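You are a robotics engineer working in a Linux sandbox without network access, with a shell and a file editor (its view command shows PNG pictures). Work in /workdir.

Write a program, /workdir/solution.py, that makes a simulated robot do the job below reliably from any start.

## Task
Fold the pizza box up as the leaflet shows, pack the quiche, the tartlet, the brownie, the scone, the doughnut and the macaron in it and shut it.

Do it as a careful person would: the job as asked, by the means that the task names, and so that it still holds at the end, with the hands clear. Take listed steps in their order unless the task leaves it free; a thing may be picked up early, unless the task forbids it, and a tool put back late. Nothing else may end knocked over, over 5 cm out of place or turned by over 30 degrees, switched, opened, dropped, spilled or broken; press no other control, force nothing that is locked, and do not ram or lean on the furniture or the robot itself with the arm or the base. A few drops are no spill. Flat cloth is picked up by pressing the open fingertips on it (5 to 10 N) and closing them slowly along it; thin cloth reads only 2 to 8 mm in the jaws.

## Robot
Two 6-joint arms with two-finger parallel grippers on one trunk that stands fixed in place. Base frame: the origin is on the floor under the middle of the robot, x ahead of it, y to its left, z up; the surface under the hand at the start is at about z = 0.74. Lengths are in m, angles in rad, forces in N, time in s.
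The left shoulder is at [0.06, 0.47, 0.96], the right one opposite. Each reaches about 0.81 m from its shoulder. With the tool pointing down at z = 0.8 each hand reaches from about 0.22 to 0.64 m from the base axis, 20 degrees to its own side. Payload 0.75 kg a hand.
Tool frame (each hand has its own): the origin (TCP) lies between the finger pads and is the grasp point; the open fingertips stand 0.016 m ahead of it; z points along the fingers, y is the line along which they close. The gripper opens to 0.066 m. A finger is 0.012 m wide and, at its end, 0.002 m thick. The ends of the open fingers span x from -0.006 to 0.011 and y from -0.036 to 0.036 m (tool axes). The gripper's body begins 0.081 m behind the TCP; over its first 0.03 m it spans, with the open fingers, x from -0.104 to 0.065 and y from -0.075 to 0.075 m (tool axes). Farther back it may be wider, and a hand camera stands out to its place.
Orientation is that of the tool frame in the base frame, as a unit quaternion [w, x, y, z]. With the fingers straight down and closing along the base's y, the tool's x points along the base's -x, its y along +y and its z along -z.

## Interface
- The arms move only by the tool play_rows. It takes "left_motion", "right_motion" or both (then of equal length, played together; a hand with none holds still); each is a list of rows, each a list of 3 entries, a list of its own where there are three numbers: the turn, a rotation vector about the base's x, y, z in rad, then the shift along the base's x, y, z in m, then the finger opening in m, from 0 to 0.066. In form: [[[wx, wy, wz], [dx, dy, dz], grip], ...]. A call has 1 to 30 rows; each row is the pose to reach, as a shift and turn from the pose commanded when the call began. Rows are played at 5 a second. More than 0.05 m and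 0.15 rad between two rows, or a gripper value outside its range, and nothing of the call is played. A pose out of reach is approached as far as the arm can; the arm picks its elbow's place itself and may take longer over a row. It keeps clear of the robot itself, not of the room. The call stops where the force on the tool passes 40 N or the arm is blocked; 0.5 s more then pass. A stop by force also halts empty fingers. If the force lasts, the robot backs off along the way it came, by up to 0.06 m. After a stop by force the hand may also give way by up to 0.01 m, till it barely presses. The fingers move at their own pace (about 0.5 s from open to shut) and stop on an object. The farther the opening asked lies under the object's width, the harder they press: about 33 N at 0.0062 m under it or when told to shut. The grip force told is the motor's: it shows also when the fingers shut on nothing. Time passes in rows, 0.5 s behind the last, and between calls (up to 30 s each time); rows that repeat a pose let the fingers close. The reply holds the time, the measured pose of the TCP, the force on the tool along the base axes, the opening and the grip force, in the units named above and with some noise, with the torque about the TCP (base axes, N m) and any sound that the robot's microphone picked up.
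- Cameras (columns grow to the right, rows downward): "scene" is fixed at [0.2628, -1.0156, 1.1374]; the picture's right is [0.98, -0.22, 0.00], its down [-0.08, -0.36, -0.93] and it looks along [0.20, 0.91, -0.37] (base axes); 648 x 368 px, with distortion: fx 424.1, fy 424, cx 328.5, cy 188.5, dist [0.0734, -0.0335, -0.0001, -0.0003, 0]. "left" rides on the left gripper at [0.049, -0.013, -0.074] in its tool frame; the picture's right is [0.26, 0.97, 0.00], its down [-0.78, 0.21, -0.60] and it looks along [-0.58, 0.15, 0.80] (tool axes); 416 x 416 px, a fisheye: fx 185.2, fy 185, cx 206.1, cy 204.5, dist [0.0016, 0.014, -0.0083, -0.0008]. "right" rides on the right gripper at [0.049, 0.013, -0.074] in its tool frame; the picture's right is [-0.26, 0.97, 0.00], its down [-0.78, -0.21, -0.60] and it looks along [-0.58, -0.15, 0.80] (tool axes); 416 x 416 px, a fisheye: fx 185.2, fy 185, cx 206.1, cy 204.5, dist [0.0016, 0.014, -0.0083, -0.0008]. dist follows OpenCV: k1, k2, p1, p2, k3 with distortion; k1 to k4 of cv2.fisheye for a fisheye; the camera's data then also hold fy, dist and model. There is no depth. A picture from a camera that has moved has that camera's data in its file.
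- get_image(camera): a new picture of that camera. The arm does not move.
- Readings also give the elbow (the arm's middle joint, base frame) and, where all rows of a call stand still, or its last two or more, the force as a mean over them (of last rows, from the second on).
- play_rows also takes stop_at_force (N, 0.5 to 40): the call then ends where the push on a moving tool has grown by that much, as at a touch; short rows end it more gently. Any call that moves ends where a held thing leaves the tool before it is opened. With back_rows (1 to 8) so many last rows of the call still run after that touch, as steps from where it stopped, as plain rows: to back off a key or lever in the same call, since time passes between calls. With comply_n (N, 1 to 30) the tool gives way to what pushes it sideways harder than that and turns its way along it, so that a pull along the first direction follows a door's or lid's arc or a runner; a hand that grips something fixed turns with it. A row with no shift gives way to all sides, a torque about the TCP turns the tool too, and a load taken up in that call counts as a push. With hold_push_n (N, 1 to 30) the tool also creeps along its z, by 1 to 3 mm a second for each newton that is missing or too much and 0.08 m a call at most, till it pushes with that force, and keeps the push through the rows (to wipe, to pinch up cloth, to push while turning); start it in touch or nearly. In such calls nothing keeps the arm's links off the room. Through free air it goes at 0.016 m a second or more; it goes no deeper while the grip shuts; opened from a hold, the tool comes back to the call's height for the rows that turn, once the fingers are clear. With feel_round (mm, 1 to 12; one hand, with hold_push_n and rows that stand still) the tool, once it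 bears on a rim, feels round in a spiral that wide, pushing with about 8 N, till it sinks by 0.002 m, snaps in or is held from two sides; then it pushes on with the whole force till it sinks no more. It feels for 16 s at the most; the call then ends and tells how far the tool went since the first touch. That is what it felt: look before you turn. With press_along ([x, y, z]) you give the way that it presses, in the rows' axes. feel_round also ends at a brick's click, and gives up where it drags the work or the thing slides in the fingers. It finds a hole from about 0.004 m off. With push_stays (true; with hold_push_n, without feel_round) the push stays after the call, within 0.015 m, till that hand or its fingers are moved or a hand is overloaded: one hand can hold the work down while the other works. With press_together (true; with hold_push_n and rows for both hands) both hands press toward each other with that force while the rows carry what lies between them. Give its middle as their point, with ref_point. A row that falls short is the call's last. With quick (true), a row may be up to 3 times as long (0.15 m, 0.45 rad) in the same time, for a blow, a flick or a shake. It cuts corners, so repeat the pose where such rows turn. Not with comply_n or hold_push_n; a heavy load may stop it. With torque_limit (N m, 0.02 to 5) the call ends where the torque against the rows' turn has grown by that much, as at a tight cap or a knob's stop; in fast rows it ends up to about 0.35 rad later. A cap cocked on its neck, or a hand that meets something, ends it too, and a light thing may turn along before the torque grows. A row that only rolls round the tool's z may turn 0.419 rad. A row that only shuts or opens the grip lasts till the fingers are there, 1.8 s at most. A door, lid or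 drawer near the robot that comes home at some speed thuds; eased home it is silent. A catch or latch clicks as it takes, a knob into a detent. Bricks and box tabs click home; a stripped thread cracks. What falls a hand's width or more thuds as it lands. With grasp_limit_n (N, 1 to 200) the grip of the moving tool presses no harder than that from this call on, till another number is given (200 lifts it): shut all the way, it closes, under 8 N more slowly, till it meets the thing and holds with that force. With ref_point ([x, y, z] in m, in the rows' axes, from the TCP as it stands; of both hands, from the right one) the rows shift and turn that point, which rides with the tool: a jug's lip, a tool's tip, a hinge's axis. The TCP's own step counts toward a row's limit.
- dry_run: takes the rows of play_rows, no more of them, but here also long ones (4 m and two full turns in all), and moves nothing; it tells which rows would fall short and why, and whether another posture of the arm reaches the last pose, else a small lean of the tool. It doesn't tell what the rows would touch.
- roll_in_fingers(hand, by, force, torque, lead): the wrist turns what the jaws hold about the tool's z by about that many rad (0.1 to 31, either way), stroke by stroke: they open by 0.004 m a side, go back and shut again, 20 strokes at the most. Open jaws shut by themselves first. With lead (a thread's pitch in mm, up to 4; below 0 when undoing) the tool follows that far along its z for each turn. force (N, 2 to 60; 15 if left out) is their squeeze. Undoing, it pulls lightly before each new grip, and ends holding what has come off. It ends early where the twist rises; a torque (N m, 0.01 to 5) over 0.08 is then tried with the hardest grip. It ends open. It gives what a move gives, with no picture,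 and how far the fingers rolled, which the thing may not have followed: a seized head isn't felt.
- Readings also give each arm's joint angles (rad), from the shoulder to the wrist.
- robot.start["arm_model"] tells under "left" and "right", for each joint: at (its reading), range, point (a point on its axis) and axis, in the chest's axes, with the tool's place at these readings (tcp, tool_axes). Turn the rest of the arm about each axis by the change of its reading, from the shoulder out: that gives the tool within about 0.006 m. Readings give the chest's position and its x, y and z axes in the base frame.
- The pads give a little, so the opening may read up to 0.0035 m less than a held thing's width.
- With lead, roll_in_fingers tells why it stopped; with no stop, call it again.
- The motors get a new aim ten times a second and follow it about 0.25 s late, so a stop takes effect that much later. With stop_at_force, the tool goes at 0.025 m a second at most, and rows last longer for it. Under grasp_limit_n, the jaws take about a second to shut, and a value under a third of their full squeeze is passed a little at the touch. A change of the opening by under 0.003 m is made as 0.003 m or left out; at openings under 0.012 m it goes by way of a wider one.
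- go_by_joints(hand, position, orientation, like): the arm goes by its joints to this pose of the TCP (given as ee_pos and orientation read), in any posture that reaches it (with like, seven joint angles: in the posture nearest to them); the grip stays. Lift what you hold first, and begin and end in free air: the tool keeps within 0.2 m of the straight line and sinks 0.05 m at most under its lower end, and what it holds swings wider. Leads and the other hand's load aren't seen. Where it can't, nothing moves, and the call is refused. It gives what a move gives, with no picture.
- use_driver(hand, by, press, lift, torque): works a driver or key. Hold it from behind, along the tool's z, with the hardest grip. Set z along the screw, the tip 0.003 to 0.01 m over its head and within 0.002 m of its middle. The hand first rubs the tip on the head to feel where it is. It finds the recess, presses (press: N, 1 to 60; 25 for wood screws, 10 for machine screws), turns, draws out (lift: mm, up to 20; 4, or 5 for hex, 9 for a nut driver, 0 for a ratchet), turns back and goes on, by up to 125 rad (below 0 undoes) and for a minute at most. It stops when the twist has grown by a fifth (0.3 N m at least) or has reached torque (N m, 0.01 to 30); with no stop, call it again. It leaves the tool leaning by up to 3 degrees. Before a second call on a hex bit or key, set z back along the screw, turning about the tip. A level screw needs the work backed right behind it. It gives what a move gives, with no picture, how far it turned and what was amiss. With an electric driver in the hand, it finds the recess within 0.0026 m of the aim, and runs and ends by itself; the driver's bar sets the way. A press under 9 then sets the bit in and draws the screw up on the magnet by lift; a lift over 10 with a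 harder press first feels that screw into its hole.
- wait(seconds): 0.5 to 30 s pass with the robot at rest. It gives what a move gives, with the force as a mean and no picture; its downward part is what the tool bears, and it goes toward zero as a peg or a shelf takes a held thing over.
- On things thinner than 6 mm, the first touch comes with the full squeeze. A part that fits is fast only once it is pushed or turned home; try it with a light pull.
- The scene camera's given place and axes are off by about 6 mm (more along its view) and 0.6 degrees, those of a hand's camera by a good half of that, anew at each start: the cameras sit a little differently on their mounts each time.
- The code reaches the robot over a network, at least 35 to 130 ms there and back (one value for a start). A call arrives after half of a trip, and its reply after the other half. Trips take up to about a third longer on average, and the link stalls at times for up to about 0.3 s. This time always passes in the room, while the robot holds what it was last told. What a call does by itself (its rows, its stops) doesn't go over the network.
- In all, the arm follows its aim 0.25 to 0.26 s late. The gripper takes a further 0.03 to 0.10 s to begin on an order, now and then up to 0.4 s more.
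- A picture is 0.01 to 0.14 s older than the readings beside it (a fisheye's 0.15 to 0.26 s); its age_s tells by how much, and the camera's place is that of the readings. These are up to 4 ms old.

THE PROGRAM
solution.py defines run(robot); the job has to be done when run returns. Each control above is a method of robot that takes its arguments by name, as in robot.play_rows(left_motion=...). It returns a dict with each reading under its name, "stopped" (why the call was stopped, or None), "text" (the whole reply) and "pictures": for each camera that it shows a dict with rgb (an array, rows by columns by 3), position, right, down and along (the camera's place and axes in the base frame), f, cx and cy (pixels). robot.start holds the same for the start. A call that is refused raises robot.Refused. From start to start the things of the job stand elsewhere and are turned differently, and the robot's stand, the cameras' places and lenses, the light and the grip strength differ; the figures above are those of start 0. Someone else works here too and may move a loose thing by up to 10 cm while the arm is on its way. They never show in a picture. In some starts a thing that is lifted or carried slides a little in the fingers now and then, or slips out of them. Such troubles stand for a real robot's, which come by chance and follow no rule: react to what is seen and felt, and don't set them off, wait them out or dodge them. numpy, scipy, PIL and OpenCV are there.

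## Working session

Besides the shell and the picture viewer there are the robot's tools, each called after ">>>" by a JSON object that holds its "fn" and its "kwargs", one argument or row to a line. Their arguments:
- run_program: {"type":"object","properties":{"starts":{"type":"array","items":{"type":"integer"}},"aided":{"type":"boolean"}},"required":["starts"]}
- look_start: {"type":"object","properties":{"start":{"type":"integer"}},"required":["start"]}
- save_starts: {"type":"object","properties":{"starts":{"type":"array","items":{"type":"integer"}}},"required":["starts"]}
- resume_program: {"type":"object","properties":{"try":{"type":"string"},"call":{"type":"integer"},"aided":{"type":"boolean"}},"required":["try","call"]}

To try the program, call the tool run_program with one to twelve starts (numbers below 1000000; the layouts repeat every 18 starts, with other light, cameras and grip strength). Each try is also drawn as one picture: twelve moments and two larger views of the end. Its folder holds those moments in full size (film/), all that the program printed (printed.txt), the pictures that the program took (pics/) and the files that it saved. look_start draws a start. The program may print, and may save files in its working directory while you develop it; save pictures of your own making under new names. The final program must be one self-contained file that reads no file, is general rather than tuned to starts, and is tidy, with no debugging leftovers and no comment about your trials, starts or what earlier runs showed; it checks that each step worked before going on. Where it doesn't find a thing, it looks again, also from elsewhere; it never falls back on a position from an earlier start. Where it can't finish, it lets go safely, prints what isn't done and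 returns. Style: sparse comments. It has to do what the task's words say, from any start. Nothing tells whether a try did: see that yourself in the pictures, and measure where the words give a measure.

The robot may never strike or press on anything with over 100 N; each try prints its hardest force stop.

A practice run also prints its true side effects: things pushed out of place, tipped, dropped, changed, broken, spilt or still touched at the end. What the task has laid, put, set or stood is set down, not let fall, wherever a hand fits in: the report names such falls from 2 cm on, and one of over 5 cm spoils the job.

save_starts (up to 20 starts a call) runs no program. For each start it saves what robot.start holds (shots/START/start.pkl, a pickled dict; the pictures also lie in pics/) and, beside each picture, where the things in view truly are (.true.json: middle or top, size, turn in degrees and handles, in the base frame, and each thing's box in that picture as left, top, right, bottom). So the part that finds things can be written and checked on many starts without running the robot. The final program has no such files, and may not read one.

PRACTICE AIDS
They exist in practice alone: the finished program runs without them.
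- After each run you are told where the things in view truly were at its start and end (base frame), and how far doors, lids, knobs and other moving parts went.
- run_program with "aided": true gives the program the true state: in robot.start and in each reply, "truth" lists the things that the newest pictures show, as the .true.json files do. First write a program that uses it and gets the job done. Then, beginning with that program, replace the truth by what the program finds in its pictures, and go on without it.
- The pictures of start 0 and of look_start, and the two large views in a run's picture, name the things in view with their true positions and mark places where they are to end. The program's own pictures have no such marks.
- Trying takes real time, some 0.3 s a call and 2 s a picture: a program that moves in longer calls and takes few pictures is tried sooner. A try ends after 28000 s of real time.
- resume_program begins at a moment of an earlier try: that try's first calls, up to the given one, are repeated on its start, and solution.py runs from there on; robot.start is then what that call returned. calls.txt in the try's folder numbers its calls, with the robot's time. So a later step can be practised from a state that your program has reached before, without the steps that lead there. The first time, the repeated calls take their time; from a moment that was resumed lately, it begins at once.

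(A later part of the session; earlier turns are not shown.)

```bash
cd /workdir; ls; ls src; wc -l src/*; cat mk.py; cat src/base.py src/model.py
```

```text
__pycache__
an1.py
an10.py
an11.py
an12.py
an2.py
an3.py
an4.py
an5.py
an6.py
an7.py
an8.py
an9.py
core.py
dv.py
fit0.pkl
fit0.py
fit1.pkl
fit1.py
geo.py
kin.py
lay.py
map1.py
mk.py
pics
runs
shots
solution.py
src
start0
t1.py
t2.py
v
arm.py
arm_v1.py
base.py
dev.py
devlog.py
e10.py
e11.py
e12.py
e13.py
exp1.py
exp2.py
exp3.py
exp4.py
exp5.py
exp6.py
exp7.py
exp8.py
exp9.py
f1.py
f2.py
f3.py
model.py
track.py
  195 src/arm.py
  129 src/arm_v1.py
  164 src/base.py
   78 src/dev.py
   53 src/devlog.py
   11 src/e10.py
   22 src/e11.py
    7 src/e12.py
   23 src/e13.py
   47 src/exp1.py
   45 src/exp2.py
   26 src/exp3.py
   26 src/exp4.py
   33 src/exp5.py
   29 src/exp6.py
   70 src/exp7.py
   73 src/exp8.py
   25 src/exp9.py
  119 src/f1.py
   75 src/f2.py
   50 src/f3.py
  101 src/model.py
  273 src/track.py
 1674 total
#!/usr/bin/env python3
import sys,glob,pickle,base64,py_compile
args=sys.argv[1:]; res=None
if '-r' in args:
    i=args.index('-r'); run,call=args[i+1],int(args[i+2]); del args[i:i+3]
    d=glob.glob(f'/workdir/runs/{run}*')[0]
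    first,st=pickle.load(open(d+'/states.pkl','rb'))
    res=base64.b64encode(pickle.dumps((call,st[call]))).decode(); print(d)
src=''.join(open(f'/workdir/src/{n}.py').read() for n in ['base','model','track','arm','devlog','dev']+args)
open('/workdir/solution.py','w').write(src+f'\n\nRESUME = {res!r}\n')
py_compile.compile('/workdir/solution.py',doraise=True)
import numpy as np
import cv2
from scipy.spatial.transform import Rotation as Rot

HANDS = ('left', 'right')
SIGN = {'left': -1.0, 'right': 1.0}
SHOULDER = {'left': np.array([0.06, 0.47, 0.96]), 'right': np.array([0.06, -0.47, 0.96])}
UPPER, BEND, FORE, HAND = 0.3059, np.arctan2(0.06, 0.3), 0.3, 0.1997
Q_LOW = np.array([-3.05, -1.81, 0.04, -3.05, -1.83, -3.05])
Q_HIGH = np.array([3.05, 1.22, 3.10, 3.05, 2.19, 3.05])
EX, EY, EZ = np.eye(3)


def vec(*a):
    return np.array(a, float)


def unit(v):
    v = np.asarray(v, float)
    return v / np.linalg.norm(v)


def rotv(w):
    return Rot.from_rotvec(w).as_matrix()


def logr(R):
    return Rot.from_matrix(R).as_rotvec()


def rx(a):
    c, s = np.cos(a), np.sin(a)
    return np.array([[1, 0, 0], [0, c, -s], [0, s, c]])


def ry(a):
    c, s = np.cos(a), np.sin(a)
    return np.array([[c, 0, s], [0, 1, 0], [-s, 0, c]])


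def rz(a):
    c, s = np.cos(a), np.sin(a)
    return np.array([[c, -s, 0], [s, c, 0], [0, 0, 1]])


def frame(R=np.eye(3), p=(0, 0, 0)):
    T = np.eye(4)
    T[:3, :3], T[:3, 3] = R, p
    return T


def inv(T):
    return frame(T[:3, :3].T, -T[:3, :3].T @ T[:3, 3])


def apply(T, P):
    return np.asarray(P, float) @ T[:3, :3].T + T[:3, 3]


def wrap(a):
    return (a + np.pi) % (2 * np.pi) - np.pi


def blend(A, B, t):
    return frame(rotv(t * logr(B[:3, :3] @ A[:3, :3].T)) @ A[:3, :3], A[:3, 3] + t * (B[:3, 3] - A[:3, 3]))


def chain(hand, q):
    """Tool pose, and a point on and the direction of each joint's axis."""
    s = SIGN[hand]
    R0 = rz(s * q[0])
    p0 = SHOULDER[hand]
    p2 = p0 + R0 @ ry(q[1] + BEND) @ EZ * UPPER
    R2 = R0 @ ry(q[1] + q[2] - np.pi / 2)
    p4 = p2 + R2[:, 0] * FORE
    R3 = R2 @ rx(s * q[3])
    R4 = R3 @ ry(q[4])
    T = frame(R4 @ rx(s * q[5]) @ ry(np.pi / 2), p4 + R4[:, 0] * HAND)
    axes = np.array([s * EZ, R0[:, 1], R0[:, 1], s * R2[:, 0], R3[:, 1], s * R4[:, 0]])
    return T, np.array([p0, p0, p2, p4, p4, p4]), axes


def fk(hand, q):
    return chain(hand, q)[0]


def jacobian(hand, q, point=None):
    T, P, A = chain(hand, q)
    return np.vstack([np.cross(A, (T[:3, 3] if point is None else point) - P).T, A.T])


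def stretch(hand, T):
    return np.linalg.norm(T[:3, 3] - HAND * T[:3, 2] - SHOULDER[hand])


def ik(hand, T, near=None):
    s = SIGN[hand]
    w = T[:3, 3] - HAND * T[:3, 2] - SHOULDER[hand]
    d = min(np.linalg.norm(w), UPPER + FORE - 1e-4)
    yaw = np.arctan2(w[1], w[0])
    lean = np.arctan2(np.hypot(w[0], w[1]), w[2])
    q1 = lean - np.arccos((UPPER**2 + d * d - FORE**2) / (2 * UPPER * d)) - BEND
    q2 = np.pi - np.arccos((UPPER**2 + FORE**2 - d * d) / (2 * UPPER * FORE)) + BEND
    M = (rz(yaw) @ ry(q1 + q2 - np.pi / 2)).T @ T[:3, :3] @ ry(-np.pi / 2)
    a, b, c = np.arctan2(M[1, 0], -M[2, 0]), np.arccos(np.clip(M[0, 0], -1, 1)), np.arctan2(M[0, 1], M[0, 2])
    if near is not None and abs(s * a - near[3]) > abs(s * wrap(a + np.pi) - near[3]):
        a, b, c = wrap(a + np.pi), -b, wrap(c + np.pi)
    q = np.array([s * yaw, q1, q2, s * a, b, s * c])
    if near is not None:
        q[5] = near[5] + wrap(q[5] - near[5])
    return q


def rays(cam, uv):
    """Unit rays of pixels, in the camera's axes."""
    x = (np.asarray(uv, float).reshape(-1, 2) - [cam['cx'], cam['cy']]) / [cam['f'], cam['fy']]
    k = cam['dist']
    if cam['model'] == 'fisheye':
        td = np.linalg.norm(x, axis=1)
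        t = td.copy()
        for _ in range(8):
            t = td / (1 + k[0] * t**2 + k[1] * t**4 + k[2] * t**6 + k[3] * t**8)
        return np.c_[x * (np.sin(t) / np.maximum(td, 1e-9))[:, None], np.cos(t)]
    p = cv2.undistortPoints(x[:, None], np.eye(3), np.array(k, float))[:, 0]
    d = np.c_[p, np.ones(len(p))]
    return d / np.linalg.norm(d, axis=1)[:, None]


def pixels(cam, q):
    """Pixels of points given in the camera's axes."""
    k = cam['dist']
    if cam['model'] == 'fisheye':
        r = np.hypot(q[:, 0], q[:, 1])
        t = np.minimum(np.arctan2(r, q[:, 2]), 1.45)
        td = t * (1 + k[0] * t**2 + k[1] * t**4 + k[2] * t**6 + k[3] * t**8)
        x = q[:, :2] * (td / np.maximum(r, 1e-12))[:, None]
    else:
        x = q[:, :2] / np.maximum(q[:, 2:], 1e-3)
        r2 = np.minimum((x**2).sum(1), 1.5)
        a, b = x[:, 0], x[:, 1]
        s = 1 + k[0] * r2 + k[1] * r2**2 + k[4] * r2**3
        x = np.c_[a * s + 2 * k[2] * a * b + k[3] * (r2 + 2 * a * a), b * s + k[2] * (r2 + 2 * b * b) + 2 * k[3] * a * b]
    return x * [cam['f'], cam['fy']] + [cam['cx'], cam['cy']]


def camera_frame(cam):
    M = np.array([cam['right'], cam['down'], cam['along']], float).T
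    return frame(Rot.from_matrix(M).as_matrix(), cam['position'])


def tool_frame(reply, hand):
    w, x, y, z = reply[hand + '_orientation']
    return frame(Rot.from_quat([x, y, z, w]).as_matrix(), reply[hand + '_ee_pos'])


def joints(reply, hand):
    return np.delete(np.array(reply[hand + '_joint angles'], float), 2)


def aim(along, camera_side):
    """Tool axes from the way the fingers point and the side that the camera is on."""
    z = unit(along)
    x = unit(camera_side - z * np.dot(camera_side, z))
    return np.array([x, np.cross(z, x), z]).T


# The box's own frame: x toward its left side, y toward its front, z up from the middle of the card.
TABLE, CARD = 0.74, 0.003


def make_panels():
    def mirrored(points):
        return points + [(-x, y) for x, y in points[::-1]]

    panels = {'base': (None, (0, 0), (1, 0), mirrored([(.0965, -.1015), (.0965, .1015)]))}
    for name, parent, at, way, half in [
            ('front', 'base', .1015, 1, [(.098, .1015), (.098, .1515)]),
            ('top', 'front', .1515, 1, [(.094, .1515), (.094, .1585)]),
            ('inner', 'top', .1585, 1, [(.0935, .1585), (.091, .2058)]),
            ('back', 'base', -.1015, -1, [(.097, -.1515), (.097, -.1015)]),
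            ('lid', 'back', -.1515, -1, [(.092, -.345), (.092, -.1515)]),
            ('flap', 'lid', -.345, -1, [(.075, -.3866), (.0874, -.345)])]:
        panels[name] = (parent, (0, at), (0, way), mirrored(half))
    for s, tag in ((1, '+'), (-1, '-')):
        for name, parent, at, way, shape in [
                ('side', 'base', (.0965, 0), (1, 0), [(.0965, -.098), (.1461, -.098), (.1461, .098), (.0965, .098)]),
                ('front ear', 'side' + tag, (.12, .098), (0, 1),
                 [(.0998, .098), (.1461, .098), (.1461, .1325), (.1349, .1575), (.0998, .1575)]),
                ('back ear', 'side' + tag, (.12, -.098), (0, -1),
                 [(.0995, -.1551), (.1344, -.1551), (.1443, -.1351), (.1443, -.098), (.0995, -.098)]),
                ('wing', 'lid', (.092, -.25), (1, 0),
                 [(.092, -.3384), (.1338, -.3217), (.1338, -.2024), (.1162, -.172), (.1, -.1587), (.092, -.155)])]:
            panels[name + tag] = (parent, (s * at[0], at[1]), (s * way[0], way[1]), [(s * x, y) for x, y in shape[::s]])
    return panels


PANELS = make_panels()
NAMES = list(PANELS)
HINGES = NAMES[1:]
CUT, HOLE, FOLD = range(3)


def lineage(name):
    return [] if name == 'base' else lineage(PANELS[name][0]) + [name]


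def make_marks():
    """Points along every edge and crease: panel, kind, hinge, place, outward direction."""
    marks = []

    def add(name, kind, hinge, a, b):
        a, b = vec(*a, 0), vec(*b, 0)
        n = max(1, int(np.linalg.norm(b - a) / 0.005))
        for t in (np.arange(n) + 0.5) / n:
            marks.append((NAMES.index(name), kind, hinge, a + t * (b - a), np.cross(unit(b - a), EZ)))

    for name, (_, _, _, shape) in PANELS.items():
        near = [n for n in HINGES if n == name or PANELS[n][0] == name]
        for a, b in zip(shape, shape[1:] + shape[:1]):
            on = [n for n in near if all(abs(np.dot(np.subtract(p, PANELS[n][1]), PANELS[n][2])) < 1e-4 for p in (a, b))]
            if on:
                add(name, FOLD, NAMES.index(on[0]), a, b)
            elif name == 'inner' and a[1] == b[1]:
                for x0, x1, y in ((.091, .073, .2058), (.068, .038, .2087), (.033, -.033, .2058),
                                  (-.038, -.068, .2087), (-.073, -.091, .2058)):
                    add(name, CUT, 0, (x0, y), (x1, y))
            else:
                add(name, CUT, 0, a, b)
    for x0, x1 in ((.035, .0715), (-.0715, -.035)):
        slot = [(x0, .092), (x0, .0973), (x1, .0973), (x1, .092)]
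        for a, b in zip(slot, slot[1:] + slot[:1]):
            add('base', HOLE, 0, a, b)
    return [np.array(column) for column in zip(*marks)]


MARK_PANEL, MARK_KIND, MARK_HINGE, MARK_AT, MARK_OUT = make_marks()
MOVED_BY = np.array([[h in lineage(n) for h in HINGES] for n in NAMES])


def panel_frames(box, angles):
    """For each panel, the transform from its place in the flat blank to its place in the room."""
    frames = {'base': box}
    for name in HINGES:
        parent, at, way, _ = PANELS[name]
        R = rotv(np.cross(vec(*way, 0), EZ) * angles[name])
        frames[name] = frames[parent] @ frame(R, vec(*at, 0) - R @ vec(*at, 0))
    return frames


def first_hit(frames, eye, directions, skip=None):
    """Distance along each ray to the nearest panel."""
    best = np.full(len(directions), np.inf)
    for k, name in enumerate(NAMES):
        back = inv(frames[name])
        o, d = apply(back, eye), directions @ back[:3, :3].T
        t = (np.sign(o[2]) * CARD / 2 - o[2]) / np.where(np.abs(d[:, 2]) < 1e-9, 1e-9, d[:, 2])
        p = o[:2] + d[:, :2] * t[:, None]
        shape = np.array(PANELS[name][3])
        side = np.roll(shape, -1, 0) - shape
        across = side[:, 0] * (p[:, 1:] - shape[:, 1]) - side[:, 1] * (p[:, :1] - shape[:, 0])
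        inside = (t > 0) & (across > 0).all(1)
        if skip is not None:
            inside &= skip != k
        best[inside] = np.minimum(best, t)[inside]
    return best
```

```bash
cd /workdir; cat src/track.py src/arm.py
```

```text
MOUNT = {h: frame(Rot.from_matrix([[-s * .2556, -.7758, -.5768], [.9667, -s * .205, -s * .1528],
                                   [0, -.5967, .8024]]).as_matrix(), (.0488, s * .0128, -.0732))
         for h, s in SIGN.items()}
OPEN, TIP = 0.066, vec(0.0034, 0, 0.016)
PLAY = vec(5, 2, 4, 5, 5, 7) * 1e-3
LOCAL = vec(4, 3, 5, 8, 8, 8) * 1e-3


def sample(image, uv, order=1):
    uv = uv.astype(np.float32)
    flat = uv.reshape(len(uv), -1, 2)
    return cv2.remap(image, flat[..., 0], flat[..., 1], order).reshape(uv.shape[:-1] + image.shape[2:])


def peak(values, steps):
    j = values[:, 1:-1].argmax(1) + 1
    i = np.arange(len(j))
    a, b, c = values[i, j - 1], values[i, j], values[i, j + 1]
    shift = np.clip(0.5 * (a - c) / np.minimum(a - 2 * b + c, -1e-6), -1, 1)
    return steps[j] + shift * (steps[1] - steps[0]), np.where((b >= a) & (b >= c), b, 0)


class View:
    """A picture, with the arm's readings that go with it."""

    def __init__(self, cam, hand, q=None, way=None, read=None):
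        self.cam, self.hand, self.q, self.way, self.read = cam, hand, q, way, read
        rgb = cam['rgb'].astype(np.float32)
        self.rgb = rgb
        bright = rgb.mean(2)
        grey = (bright > 0.5 * np.percentile(bright, 90)) & (rgb.max(2) < 250)
        grey &= np.abs(np.log((rgb[..., 0] + 1) / (rgb[..., 2] + 1))) < 0.27
        grey &= np.abs(np.log((2 * rgb[..., 1] + 1) / (rgb[..., 0] + rgb[..., 2] + 1))) < 0.08
        white = np.median(rgb[grey] / bright[grey, None], 0) if grey.sum() > 300 else np.ones(3)
        self.rgb = rgb = cv2.GaussianBlur(rgb / white.astype(np.float32), (0, 0), 0.7)
        self.brown = rgb[..., 0] - rgb[..., 2]
        self.bright = rgb.mean(2)
        self.chroma = self.brown / (rgb[..., 0] + rgb[..., 2] + 12)
        dark = ((self.bright < 105) & (self.chroma < 0.075)).astype(np.uint8)
        self.robot = cv2.dilate(cv2.morphologyEx(dark, cv2.MORPH_OPEN, np.ones((5, 5))), np.ones((7, 7)))
        y, x = np.indices(dark.shape)
        self.robot[[0, -1]] = self.robot[:, [0, -1]] = 1
        if hand in HANDS:
            self.robot[np.hypot(x - cam['cx'], y - cam['cy']) > 195] = 1

    def clear(self, uv):
        h, w = self.robot.shape
        inside = (uv > 0).all(-1) & (uv[..., 0] < w - 1) & (uv[..., 1] < h - 1)
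        return inside & (sample(self.robot, uv, 0) == 0)

    def project(self, C, points):
        return pixels(self.cam, (points - C[:3, 3]) @ C[:3, :3])

    def normals(self, C, points, along, out):
        """Pixels, the edges' outward normals in the picture, and pixels per metre of a shift."""
        uv = self.project(C, points)
        J = np.stack([(self.project(C, points + e * 1e-4) - uv) / 1e-4 for e in np.eye(3)], 2)
        t = np.einsum('nij,nj->ni', J, along)
        n = np.c_[-t[:, 1], t[:, 0]] / (np.linalg.norm(t, axis=1)[:, None] + 1e-9)
        grad = np.einsum('ni,nij->nj', n, J)
        flip = np.where((grad * out).sum(1) < 0, -1, 1)[:, None]
        return uv, n * flip, grad * flip, t

    def profile(self, image, uv, n, t, steps):
        spread = t[:, None, None] * vec(-0.0016, 0, 0.0016)[:, None]
        return sample(image, uv[:, None, None] + steps[:, None, None] * n[:, None, None] + spread).mean(2)


class World:
    """Kalman filter over the box's pose, its creases, and the errors of both arms and their cameras."""

    def __init__(self):
        sizes = [('box', vec(.1, .1, .5)), ('angles', np.full(len(HINGES), 1e-3)), ('scene', vec(.008, .008, .008, .005, .005, .008))]
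        for h in HANDS:
            sizes += [(h + 'offset', vec(.03, .012, .02, .05, .05, .05)), (h + 'local', LOCAL), (h + 'play', PLAY / 2),
                      (h + 'mount', vec(.004, .004, .004, .003, .003, .003))]
        ends = np.cumsum([len(s) for _, s in sizes])
        self.at = {name: np.arange(e - len(s), e) for (name, s), e in zip(sizes, ends)}
        self.x = np.zeros(ends[-1])
        self.P = np.diag(np.concatenate([s for _, s in sizes])**2)
        self.anchor = {h: np.zeros(6) for h in HANDS}
        for h in HANDS:
            self.x[self.at[h + 'play']] = PLAY

    def get(self, name):
        return self.x[self.at[name]]

    @property
    def box(self):
        x, y, yaw = self.get('box')
        return frame(rz(yaw), (x, y, TABLE + CARD / 2))

    @property
    def angles(self):
        return dict(zip(HINGES, self.get('angles')))

    def frames(self, **changed):
        return panel_frames(self.box, {**self.angles, **changed})

    def forget(self, index, value, spread):
        self.x[index] = value
        self.P[index, :] = self.P[:, index] = 0
        self.P[index, index] = np.square(spread)

    def set_angle(self, name, value, spread=0.15):
        self.forget(self.at['angles'][HINGES.index(name)], value, spread)

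    def loosen(self, shift=0.003, turn=0.015):
        i = self.at['box']
        self.P[i, i] += vec(shift, shift, turn)**2

    def memory(self, hand, q):
        return np.exp(-np.linalg.norm((q - self.anchor[hand]) * [1, 1, 1, .5, .5, .3]) / 0.7)

    def error(self, hand, q, way):
        """True joint angles less those read."""
        return self.get(hand + 'offset') + self.get(hand + 'local') * self.memory(hand, q) - self.get(hand + 'play') * way

    def tool(self, hand, q, way, read):
        return fk(hand, q + self.error(hand, q, way)) @ inv(fk(hand, q)) @ read

    def arrive(self, hand, q):
        a, i = self.memory(hand, q), self.at[hand + 'local']
        self.x[i] *= a
        self.P[i, :] *= a
        self.P[:, i] *= a
        self.P[i, i] += (1 - a * a) * LOCAL**2 + 0.0007**2
        self.anchor[hand] = q

    def mount(self, hand):
        m = self.get(hand + 'mount')
        return MOUNT[hand] @ frame(rotv(m[:3]), m[3:])

    def camera(self, view):
        if view.hand == 'scene':
            m = self.get('scene')
            return camera_frame(view.cam) @ frame(rotv(m[:3]), m[3:])
        return self.tool(view.hand, view.q, view.way, view.read) @ self.mount(view.hand)

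    def arm_rows(self, H, hand, q, way, points, grad):
        """How a measurement grad . point changes with the joint errors, for points that ride on the hand."""
        _, on, axes = chain(hand, q + self.error(hand, q, way))
        lever = np.stack([(np.cross(a, points - p) * grad).sum(1) for p, a in zip(on, axes)], 1)
        H[:, self.at[hand + 'offset']] = H[:, self.at[hand + 'local']] = lever
        H[:, self.at[hand + 'play']] = -lever * way

    def camera_rows(self, view, C, points, grad):
        H = np.zeros((len(points), len(self.x)))
        if view.hand != 'scene':
            self.arm_rows(H, view.hand, view.q, view.way, points, -grad)
        i = self.at['scene' if view.hand == 'scene' else view.hand + 'mount']
        H[:, i] = -np.c_[np.cross(points - C[:3, 3], grad) @ C[:3, :3], grad @ C[:3, :3]]
        return H

    def update(self, measure, rounds):
        """Iterated robust update; measure(k) gives residuals, their rows and their spread."""
        x0, info = self.x.copy(), np.linalg.inv(self.P)
        for k in range(rounds):
            r, H, sigma, scale = measure(k)
            step = np.zeros(len(x0))
            for _ in range(4):
                w = 1 / sigma**2 / (1 + ((r - H @ step) / scale)**2)
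                A = info + H.T @ (H * w[:, None])
                step = np.linalg.solve(A, H.T @ (w * r) - info @ (self.x - x0))
            self.x = self.x + step
        self.P = np.linalg.inv(A)

    def marks(self, view, frames):
        """The edges and creases that this picture should show."""
        C = self.camera(view)
        eye = C[:3, 3]
        T = np.array([frames[n] for n in NAMES])[MARK_PANEL]
        up, out = T[:, :3, 2], np.einsum('nij,nj->ni', T[:, :3, :3], MARK_OUT)
        points = np.einsum('nij,nj->ni', T[:, :3, :3], MARK_AT) + T[:, :3, 3]
        face = np.sign(((eye - points) * up).sum(1))
        points = points + up * face[:, None] * CARD / 2
        uv, n, grad, t = view.normals(C, points, np.cross(up, out), out)
        far = np.linalg.norm(points - eye, axis=1)
        sight = (points - eye) / far[:, None]
        ok = view.clear(uv) & (sight @ C[:3, 2] > 0.3) & (first_hit(frames, eye, sight, MARK_PANEL) > far - 0.004)
        ok &= ((grad * out).sum(1) > 150) & (np.abs((sight * up).sum(1)) > 0.12)
        free = np.isinf(first_hit(frames, eye, rays(view.cam, uv + 2.5 * n) @ C[:3, :3].T))
        rim = -(grad * up).sum(1) * face * CARD > 1.0
        bend = np.array([0] + [np.arccos(min(1, frames[h][:3, 2] @ frames[PANELS[h][0]][:3, 2])) for h in HINGES])[MARK_HINGE]
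        crease = (MARK_KIND == FOLD) & (bend < 0.1) & (MARK_PANEL == MARK_HINGE) & (face > 0)
        crease &= ~np.isin(MARK_HINGE, [NAMES.index('top'), NAMES.index('inner'), NAMES.index('front')])
        ok &= (MARK_KIND == HOLE) | crease | free & ((MARK_KIND == CUT) | (bend > 0.5)) | (MARK_KIND == CUT) & rim
        return C, [a[ok] for a in (MARK_PANEL, points, uv, n, grad, t, crease)]

    def edges(self, view, frames, reach):
        C, (panel, points, uv, n, grad, t, crease) = self.marks(view, frames)
        if len(uv) < 3:
            return np.zeros(0), np.zeros((0, len(self.x))), np.zeros(0, bool), panel, crease
        H = self.camera_rows(view, C, points, grad)
        H[:, self.at['box']] = np.c_[grad[:, :2], np.cross(points - self.box[:3, 3], grad)[:, 2]]
        for k, name in enumerate(HINGES):
            _, at, way, _ = PANELS[name]
            axis = frames[name][:3, :3] @ np.cross(vec(*way, 0), EZ)
            H[:, self.at['angles'][k]] = MOVED_BY[panel, k] * (np.cross(axis, points - apply(frames[name], vec(*at, 0))) * grad).sum(1)
        radius = np.clip(2 + 2.5 * np.sqrt(((H @ self.P) * H).sum(1)), 2.5, reach)
        steps = np.arange(-np.ceil(radius.max()) - 4.5, np.ceil(radius.max()) + 4.6, 0.5)
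        brown = view.profile(view.brown, uv, n, t, steps)
        bright = view.profile(view.bright, uv, n, t, steps)
        drop = (brown[:, 7:-9] - brown[:, 9:-7]) / (0.5 * brown[:, 4:-12].clip(0) + 25)
        dip = (0.5 * (bright[:, :-16] + bright[:, 16:]) + np.minimum(bright[:, :-16], bright[:, 16:])) / 1.5
        dip = (dip * 0.75 - bright[:, 8:-8]) / (bright[:, 8:-8] + 20) * 4
        steps = steps[8:-8]
        strength = np.where(crease[:, None], dip, drop) * (1 - 0.4 * (steps / radius[:, None])**2)
        r, best = peak(np.where(np.abs(steps) <= radius[:, None] + 0.5, strength, 0), steps)
        found = (best > 0.09) & view.clear(uv + r[:, None] * n) & ~(crease & (radius > 6))
        self.debug = (uv, n, r, found)
        return r, H, found, panel, crease

    def see(self, view, reach=20):
        """Refine everything from a picture; gives the share of the expected edges that were found in place."""
        if view.hand != 'scene':
            self.arrive(view.hand, view.q)
        reaches = [reach]
        while reaches[-1] > 3:
            reaches.append(max(3, reaches[-1] * 0.6))
        reaches.append(3)

        def measure(k):
            r, H, found, _, crease = self.edges(view, self.frames(), reaches[k])
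            return r[found], H[found], np.where(crease[found], 1.8, 1.2), max(0.6, reaches[k] / 5)

        self.update(measure, len(reaches))
        return self.agreement(view)

    def agreement(self, view, names=NAMES, **changed):
        r, _, found, panel, crease = self.edges(view, self.frames(**changed), 3)
        mine = np.isin(panel, [NAMES.index(n) for n in names]) & ~crease
        return (found & mine & (np.abs(r) < 1.5)).sum(), mine.sum()

    def see_fingers(self, view, width):
        """Find where the camera sits on its hand from the outline of the fingertips."""
        points, along, out = [], [], []
        for s in (-1, 1):
            a, b = vec(.0083, s * width / 2, .016), vec(-.0015, s * width / 2, .016)
            points += [a + (b - a) * t for t in (.2, .35, .5, .65, .8)]
            along, out = along + [EX] * 5, out + [EZ] * 5
            for t in np.linspace(.002, .026, 7):
                d, e = vec(.2046, s * .4148, -1), vec(-.35, s * .0945, -1)
                points += [a + d * t + vec(0, s * .0021, 0), b + e * t]
                along, out = along + [d, e], out + [EX, -EX]
        points, along, out = np.array(points), np.array(along), np.array(out)
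        i = self.at[view.hand + 'mount']
        level = np.log(view.bright + 20)
        C = self.mount(view.hand)
        uv, n, grad, t = view.normals(C, points, along, out)
        grid = np.arange(-2.8, 2.81, 0.2)
        shifts = np.stack(np.meshgrid(grid, grid, grid[::2]), -1).reshape(-1, 3) * np.sqrt(np.diag(self.P)[i[3:]])
        at = uv + (-shifts @ (grad @ C[:3, :3]).T)[..., None] * n
        score = np.clip(sample(level, at + 1.5 * n) - sample(level, at - 1.5 * n), -0.1, 0.35).mean(1)
        if score.max() < 0.2:
            return False
        start = shifts[score.argmax()]

        def measure(k):
            C = self.mount(view.hand)
            uv, n, grad, t = view.normals(C, points, along, out)
            H = np.zeros((len(points), len(self.x)))
            H[:, i] = -np.c_[np.cross(points - C[:3, 3], grad) @ C[:3, :3], grad @ C[:3, :3]]
            guess = H[:, i[3:]] @ start * (k == 0)
            steps = np.arange(-3.5, 3.6, 0.5)
            v = view.profile(view.bright, uv + guess[:, None] * n, n, t * 0.5, steps)
            r, best = peak(v[:, 2:] - v[:, :-2], steps[1:-1])
            return (r + guess)[best > 10], H[best > 10], 1.0, 3.0 if k == 0 else 0.7

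        self.update(measure, 4)
        return True


STIFFNESS = vec(108, 312, 212, 67, 138, 31)
FRICTION = vec(4.5, 11.7, 6.5, 2.8, 3, 4) * 1e-3
SCATTER = vec(1.3, 1.3, 2.2, 3, 3.5, 3.5) * 1e-3
SLACK = vec(1.2, 1.2, 2, 3, 3, 3) * 1e-3
DECK = (0.182, 0.84)


class Trouble(Exception):
    pass


def sag(hand, q):
    T, on, axes = chain(hand, q)
    return (np.cross(T[:3, 3] - 0.1 * T[:3, 2] - on, EZ) * axes).sum(1) * vec(0, .044, .04, .09, .06, 0)


def held(R, point, local=TIP):
    """The tool pose with these axes that has the tool's point `local` at `point`."""
    return frame(R, point - R @ local)


def raised(T, height):
    return frame(T[:3, :3], T[:3, 3] + height * EZ)


HULL = np.array([(0, .036, .016), (0, -.036, .016), (.065, 0, -.075), (-.104, 0, -.085), (0, .055, -.04), (0, -.055, -.04),
                 (0, .075, -.081), (0, -.075, -.081)])


def strain(hand, poses):
    """How awkward the worst stretch of this path is; over 1 it can't be played."""
    path = poses[:1] + [T for A, B in zip(poses, poses[1:]) for T in line(A, B, 0.05, 0.2)]
    worst, q = 0, None
    for T in path:
        last, q = q, ik(hand, T, q)
        hull = apply(T, HULL)
        worst = max(worst, (stretch(hand, T) - 0.53) / 0.06, (0.4 - np.minimum(q - Q_LOW, Q_HIGH - q).min()) / 0.3,
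                    1 - np.maximum(hull[:, 0] - DECK[0], hull[:, 2] - DECK[1]).min() / 0.015,
                    (0.5 - q[4]) / 0.4 if last is None else (np.abs(q - last).max() - 0.25) / 0.5)
    return worst


class Arm:
    """Turns true tool poses into commands, allowing for sag, friction, play and the force to be put on."""

    def __init__(self, hand, world, reply):
        self.hand, self.world = hand, world
        self.way, self.grip, self.extra = np.zeros(6), OPEN, np.zeros(6)
        self.lag = np.c_[np.zeros(6), FRICTION]
        self.doubt = np.array([np.diag([0.004**2, (0.25 * f)**2]) for f in FRICTION])
        self.take(reply)
        self.resync(fk(hand, self.q + sag(hand, self.q)))

    def take(self, reply):
        self.read = tool_frame(reply, self.hand)
        self.q = joints(reply, self.hand)
        if stretch(self.hand, self.read) < 0.59 and abs(self.q[4]) > 0.3:
            self.q = ik(self.hand, self.read, self.q)
        self.width = reply[self.hand + '_grip_width']
        self.squeeze = reply[self.hand + '_finger_force']
        self.force = np.array(reply.get(self.hand + '_mean force', reply[self.hand + '_wrist_force']))

    def resync(self, command):
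        self.command, self.goal, self.wanted, self.load = command, self.pose, self.q.copy(), np.zeros(6)
        self.doubt[:, 0, 0] += 0.006**2

    @property
    def pose(self):
        return self.world.tool(self.hand, self.q, self.way, self.read)

    def plan(self, poses, loads):
        """For each pose: the command, and what the joints should then read."""
        rows, way = [], self.way
        wanted = self.wanted if self.load.any() or self.extra.any() else self.q
        active = np.full(6, self.extra.any())
        for T, load in zip(poses, loads):
            q = ik(self.hand, T, wanted)
            step = q - self.world.error(self.hand, q, way) - wanted
            moves = (step * way > 0) & (active | (np.abs(step) > SLACK / 2)) | (np.abs(step) > SLACK * np.where(active, 0.5, 1.5))
            way, active = np.where(moves, np.sign(step), way), active | moves
            wanted = np.where(moves, q - self.world.error(self.hand, q, way), wanted)
            push = jacobian(self.hand, q).T @ load / STIFFNESS
            aimed = wanted + sag(self.hand, wanted) + self.lag[:, 0] + self.lag[:, 1] * way * active + push + self.extra
            rows.append((fk(self.hand, aimed), way, wanted, T, load))
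        return rows

    def learn(self, before):
        """After a move through free air: how far each joint rests behind its command."""
        behind = ik(self.hand, self.command, self.q) - self.q - sag(self.hand, self.q)
        self.doubt[:, 0, 0] += min(0.005 * np.linalg.norm(self.q - before), 0.004)**2
        for j in np.flatnonzero(np.abs(self.q - before) > 0.004):
            h = vec(1, self.way[j])
            spread = h @ self.doubt[j] @ h + SCATTER[j]**2
            gain = self.doubt[j] @ h / spread
            self.lag[j] += gain * np.clip(behind[j] - h @ self.lag[j], -3 * spread**0.5, 3 * spread**0.5)
            self.doubt[j] -= np.outer(gain, h @ self.doubt[j])


def line(A, B, step=0.03, turn=0.1):
    n = int(max(np.linalg.norm(B[:3, 3] - A[:3, 3]) / step, np.linalg.norm(logr(B[:3, :3] @ A[:3, :3].T)) / turn)) + 1
    return [blend(A, B, k / n) for k in range(1, n + 1)]


def wrench(T, force, at=TIP):
    return np.r_[force, np.cross(T[:3, :3] @ at, force)]


class Body:
    def __init__(self, robot):
        self.robot, self.world = robot, World()
        self.arm = {h: Arm(h, self.world, robot.start) for h in HANDS}
        self.sounds = []

    def take(self, reply):
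        for arm in self.arm.values():
            arm.take(reply)
        self.sounds += [str(v) for k, v in reply.items() if 'sound' in k or 'hear' in k]

    def play(self, hand, poses, grips=None, loads=None, free=False, firm=0.0, **options):
        """Move a hand through true poses, with an opening and a push for each or for all."""
        arm, n = self.arm[hand], len(poses)
        grips = np.broadcast_to(arm.grip if grips is None else grips, n).clip(0, OPEN)
        rows, last = [], arm.command
        arm.extra = np.clip(arm.extra + firm * (arm.wanted - arm.q), -0.08, 0.08) if firm else np.zeros(6)
        for row, grip in zip(arm.plan(poses, np.broadcast_to(0.0 if loads is None else loads, (n, 6))), grips):
            rows += [((C, *row[1:]), grip) for C in line(last, row[0], 0.048, 0.145)]
            last = row[0]
        for first in range(0, len(rows), 30):
            part, A, before = rows[first:first + 30], arm.command, arm.q
            motion = [[logr(C[:3, :3] @ A[:3, :3].T).tolist(), (C[:3, 3] - A[:3, 3]).tolist(), float(g)] for (C, *_), g in part]
            reply = self.robot.play_rows(**{hand + '_motion': motion}, **options)
            self.take(reply)
            (arm.command, arm.way, arm.wanted, arm.goal, arm.load), arm.grip = part[-1]
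            short = [v for k, v in reply.items() if 'out of reach' in k]
            if reply['stopped'] or short:
                print('stopped:', reply['stopped'], *short)
                arm.resync(arm.read)
                return False
        if free:
            arm.learn(before)
        return True

    def move(self, hand, T, grip=None, step=0.03, exact=None, **options):
        """A straight move through free air; with `exact`, the fingertips end within about that of their place."""
        arm = self.arm[hand]
        poses = line(arm.goal, T, step)
        if exact and len(poses) > 1:
            poses.insert(-1, blend(poses[-2], T, 0.75))
        if not self.play(hand, poses, grip, free=True, **options):
            return False
        for _ in range(2 if exact else 0):
            if self.miss(hand) > exact:
                self.play(hand, [T], free=True)
        return True

    def miss(self, hand):
        arm = self.arm[hand]
        tips = [TIP + s * arm.width / 2 * EY for s in (-1, 1)]
        return np.linalg.norm(apply(arm.pose, tips) - apply(arm.goal, tips), axis=1).max()

    def travel(self, hand, T, grip=None, height=0.11, **options):
        """Up to a height over the table, across by the joints, and down to T."""
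        arm = self.arm[hand]
        A, B = [raised(X, max(0, TABLE + height - X[2, 3])) for X in (arm.goal, T)]
        qa, qb = ik(hand, A, arm.q), ik(hand, B)
        if np.abs(qb - qa).max() < 0.5 and np.linalg.norm(B[:3, 3] - A[:3, 3]) < 0.04:
            return self.move(hand, T, grip, **options)
        sink = min(A[2, 3], B[2, 3]) - min(fk(hand, qa + (qb - qa) * t)[2, 3] for t in np.linspace(0, 1, 9))
        A, B = raised(A, sink), raised(B, sink)
        if A[2, 3] > arm.goal[2, 3] + 0.005:
            self.move(hand, A)
        self.jump(hand, B)
        return self.move(hand, T, grip, **options)

    def jump(self, hand, T):
        """Go by the joints, which also makes the commanded pose known again."""
        arm = self.arm[hand]
        q = ik(hand, T) - self.world.error(hand, ik(hand, T), 0)
        q = q + sag(hand, q)
        C, before = fk(hand, q), arm.q
        x, y, z, w = Rot.from_matrix(C[:3, :3]).as_quat()
        self.take(self.robot.go_by_joints(hand=hand, position=C[:3, 3].tolist(), orientation=[w, x, y, z],
                                          like=np.insert(q, 2, 0).tolist()))
        arm.way = np.where(np.abs(arm.q - before) > 0.01, np.sign(arm.q - before), arm.way)
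        arm.command, arm.goal, arm.wanted, arm.load = C, arm.pose, arm.q, np.zeros(6)
        arm.learn(before)

    def picture(self, camera):
        cam = self.robot.get_image(camera=camera)['pictures'][camera]
        if camera == 'scene':
            return View(cam, camera)
        arm = self.arm[camera]
        return View(cam, camera, arm.q, arm.way, arm.read)
```

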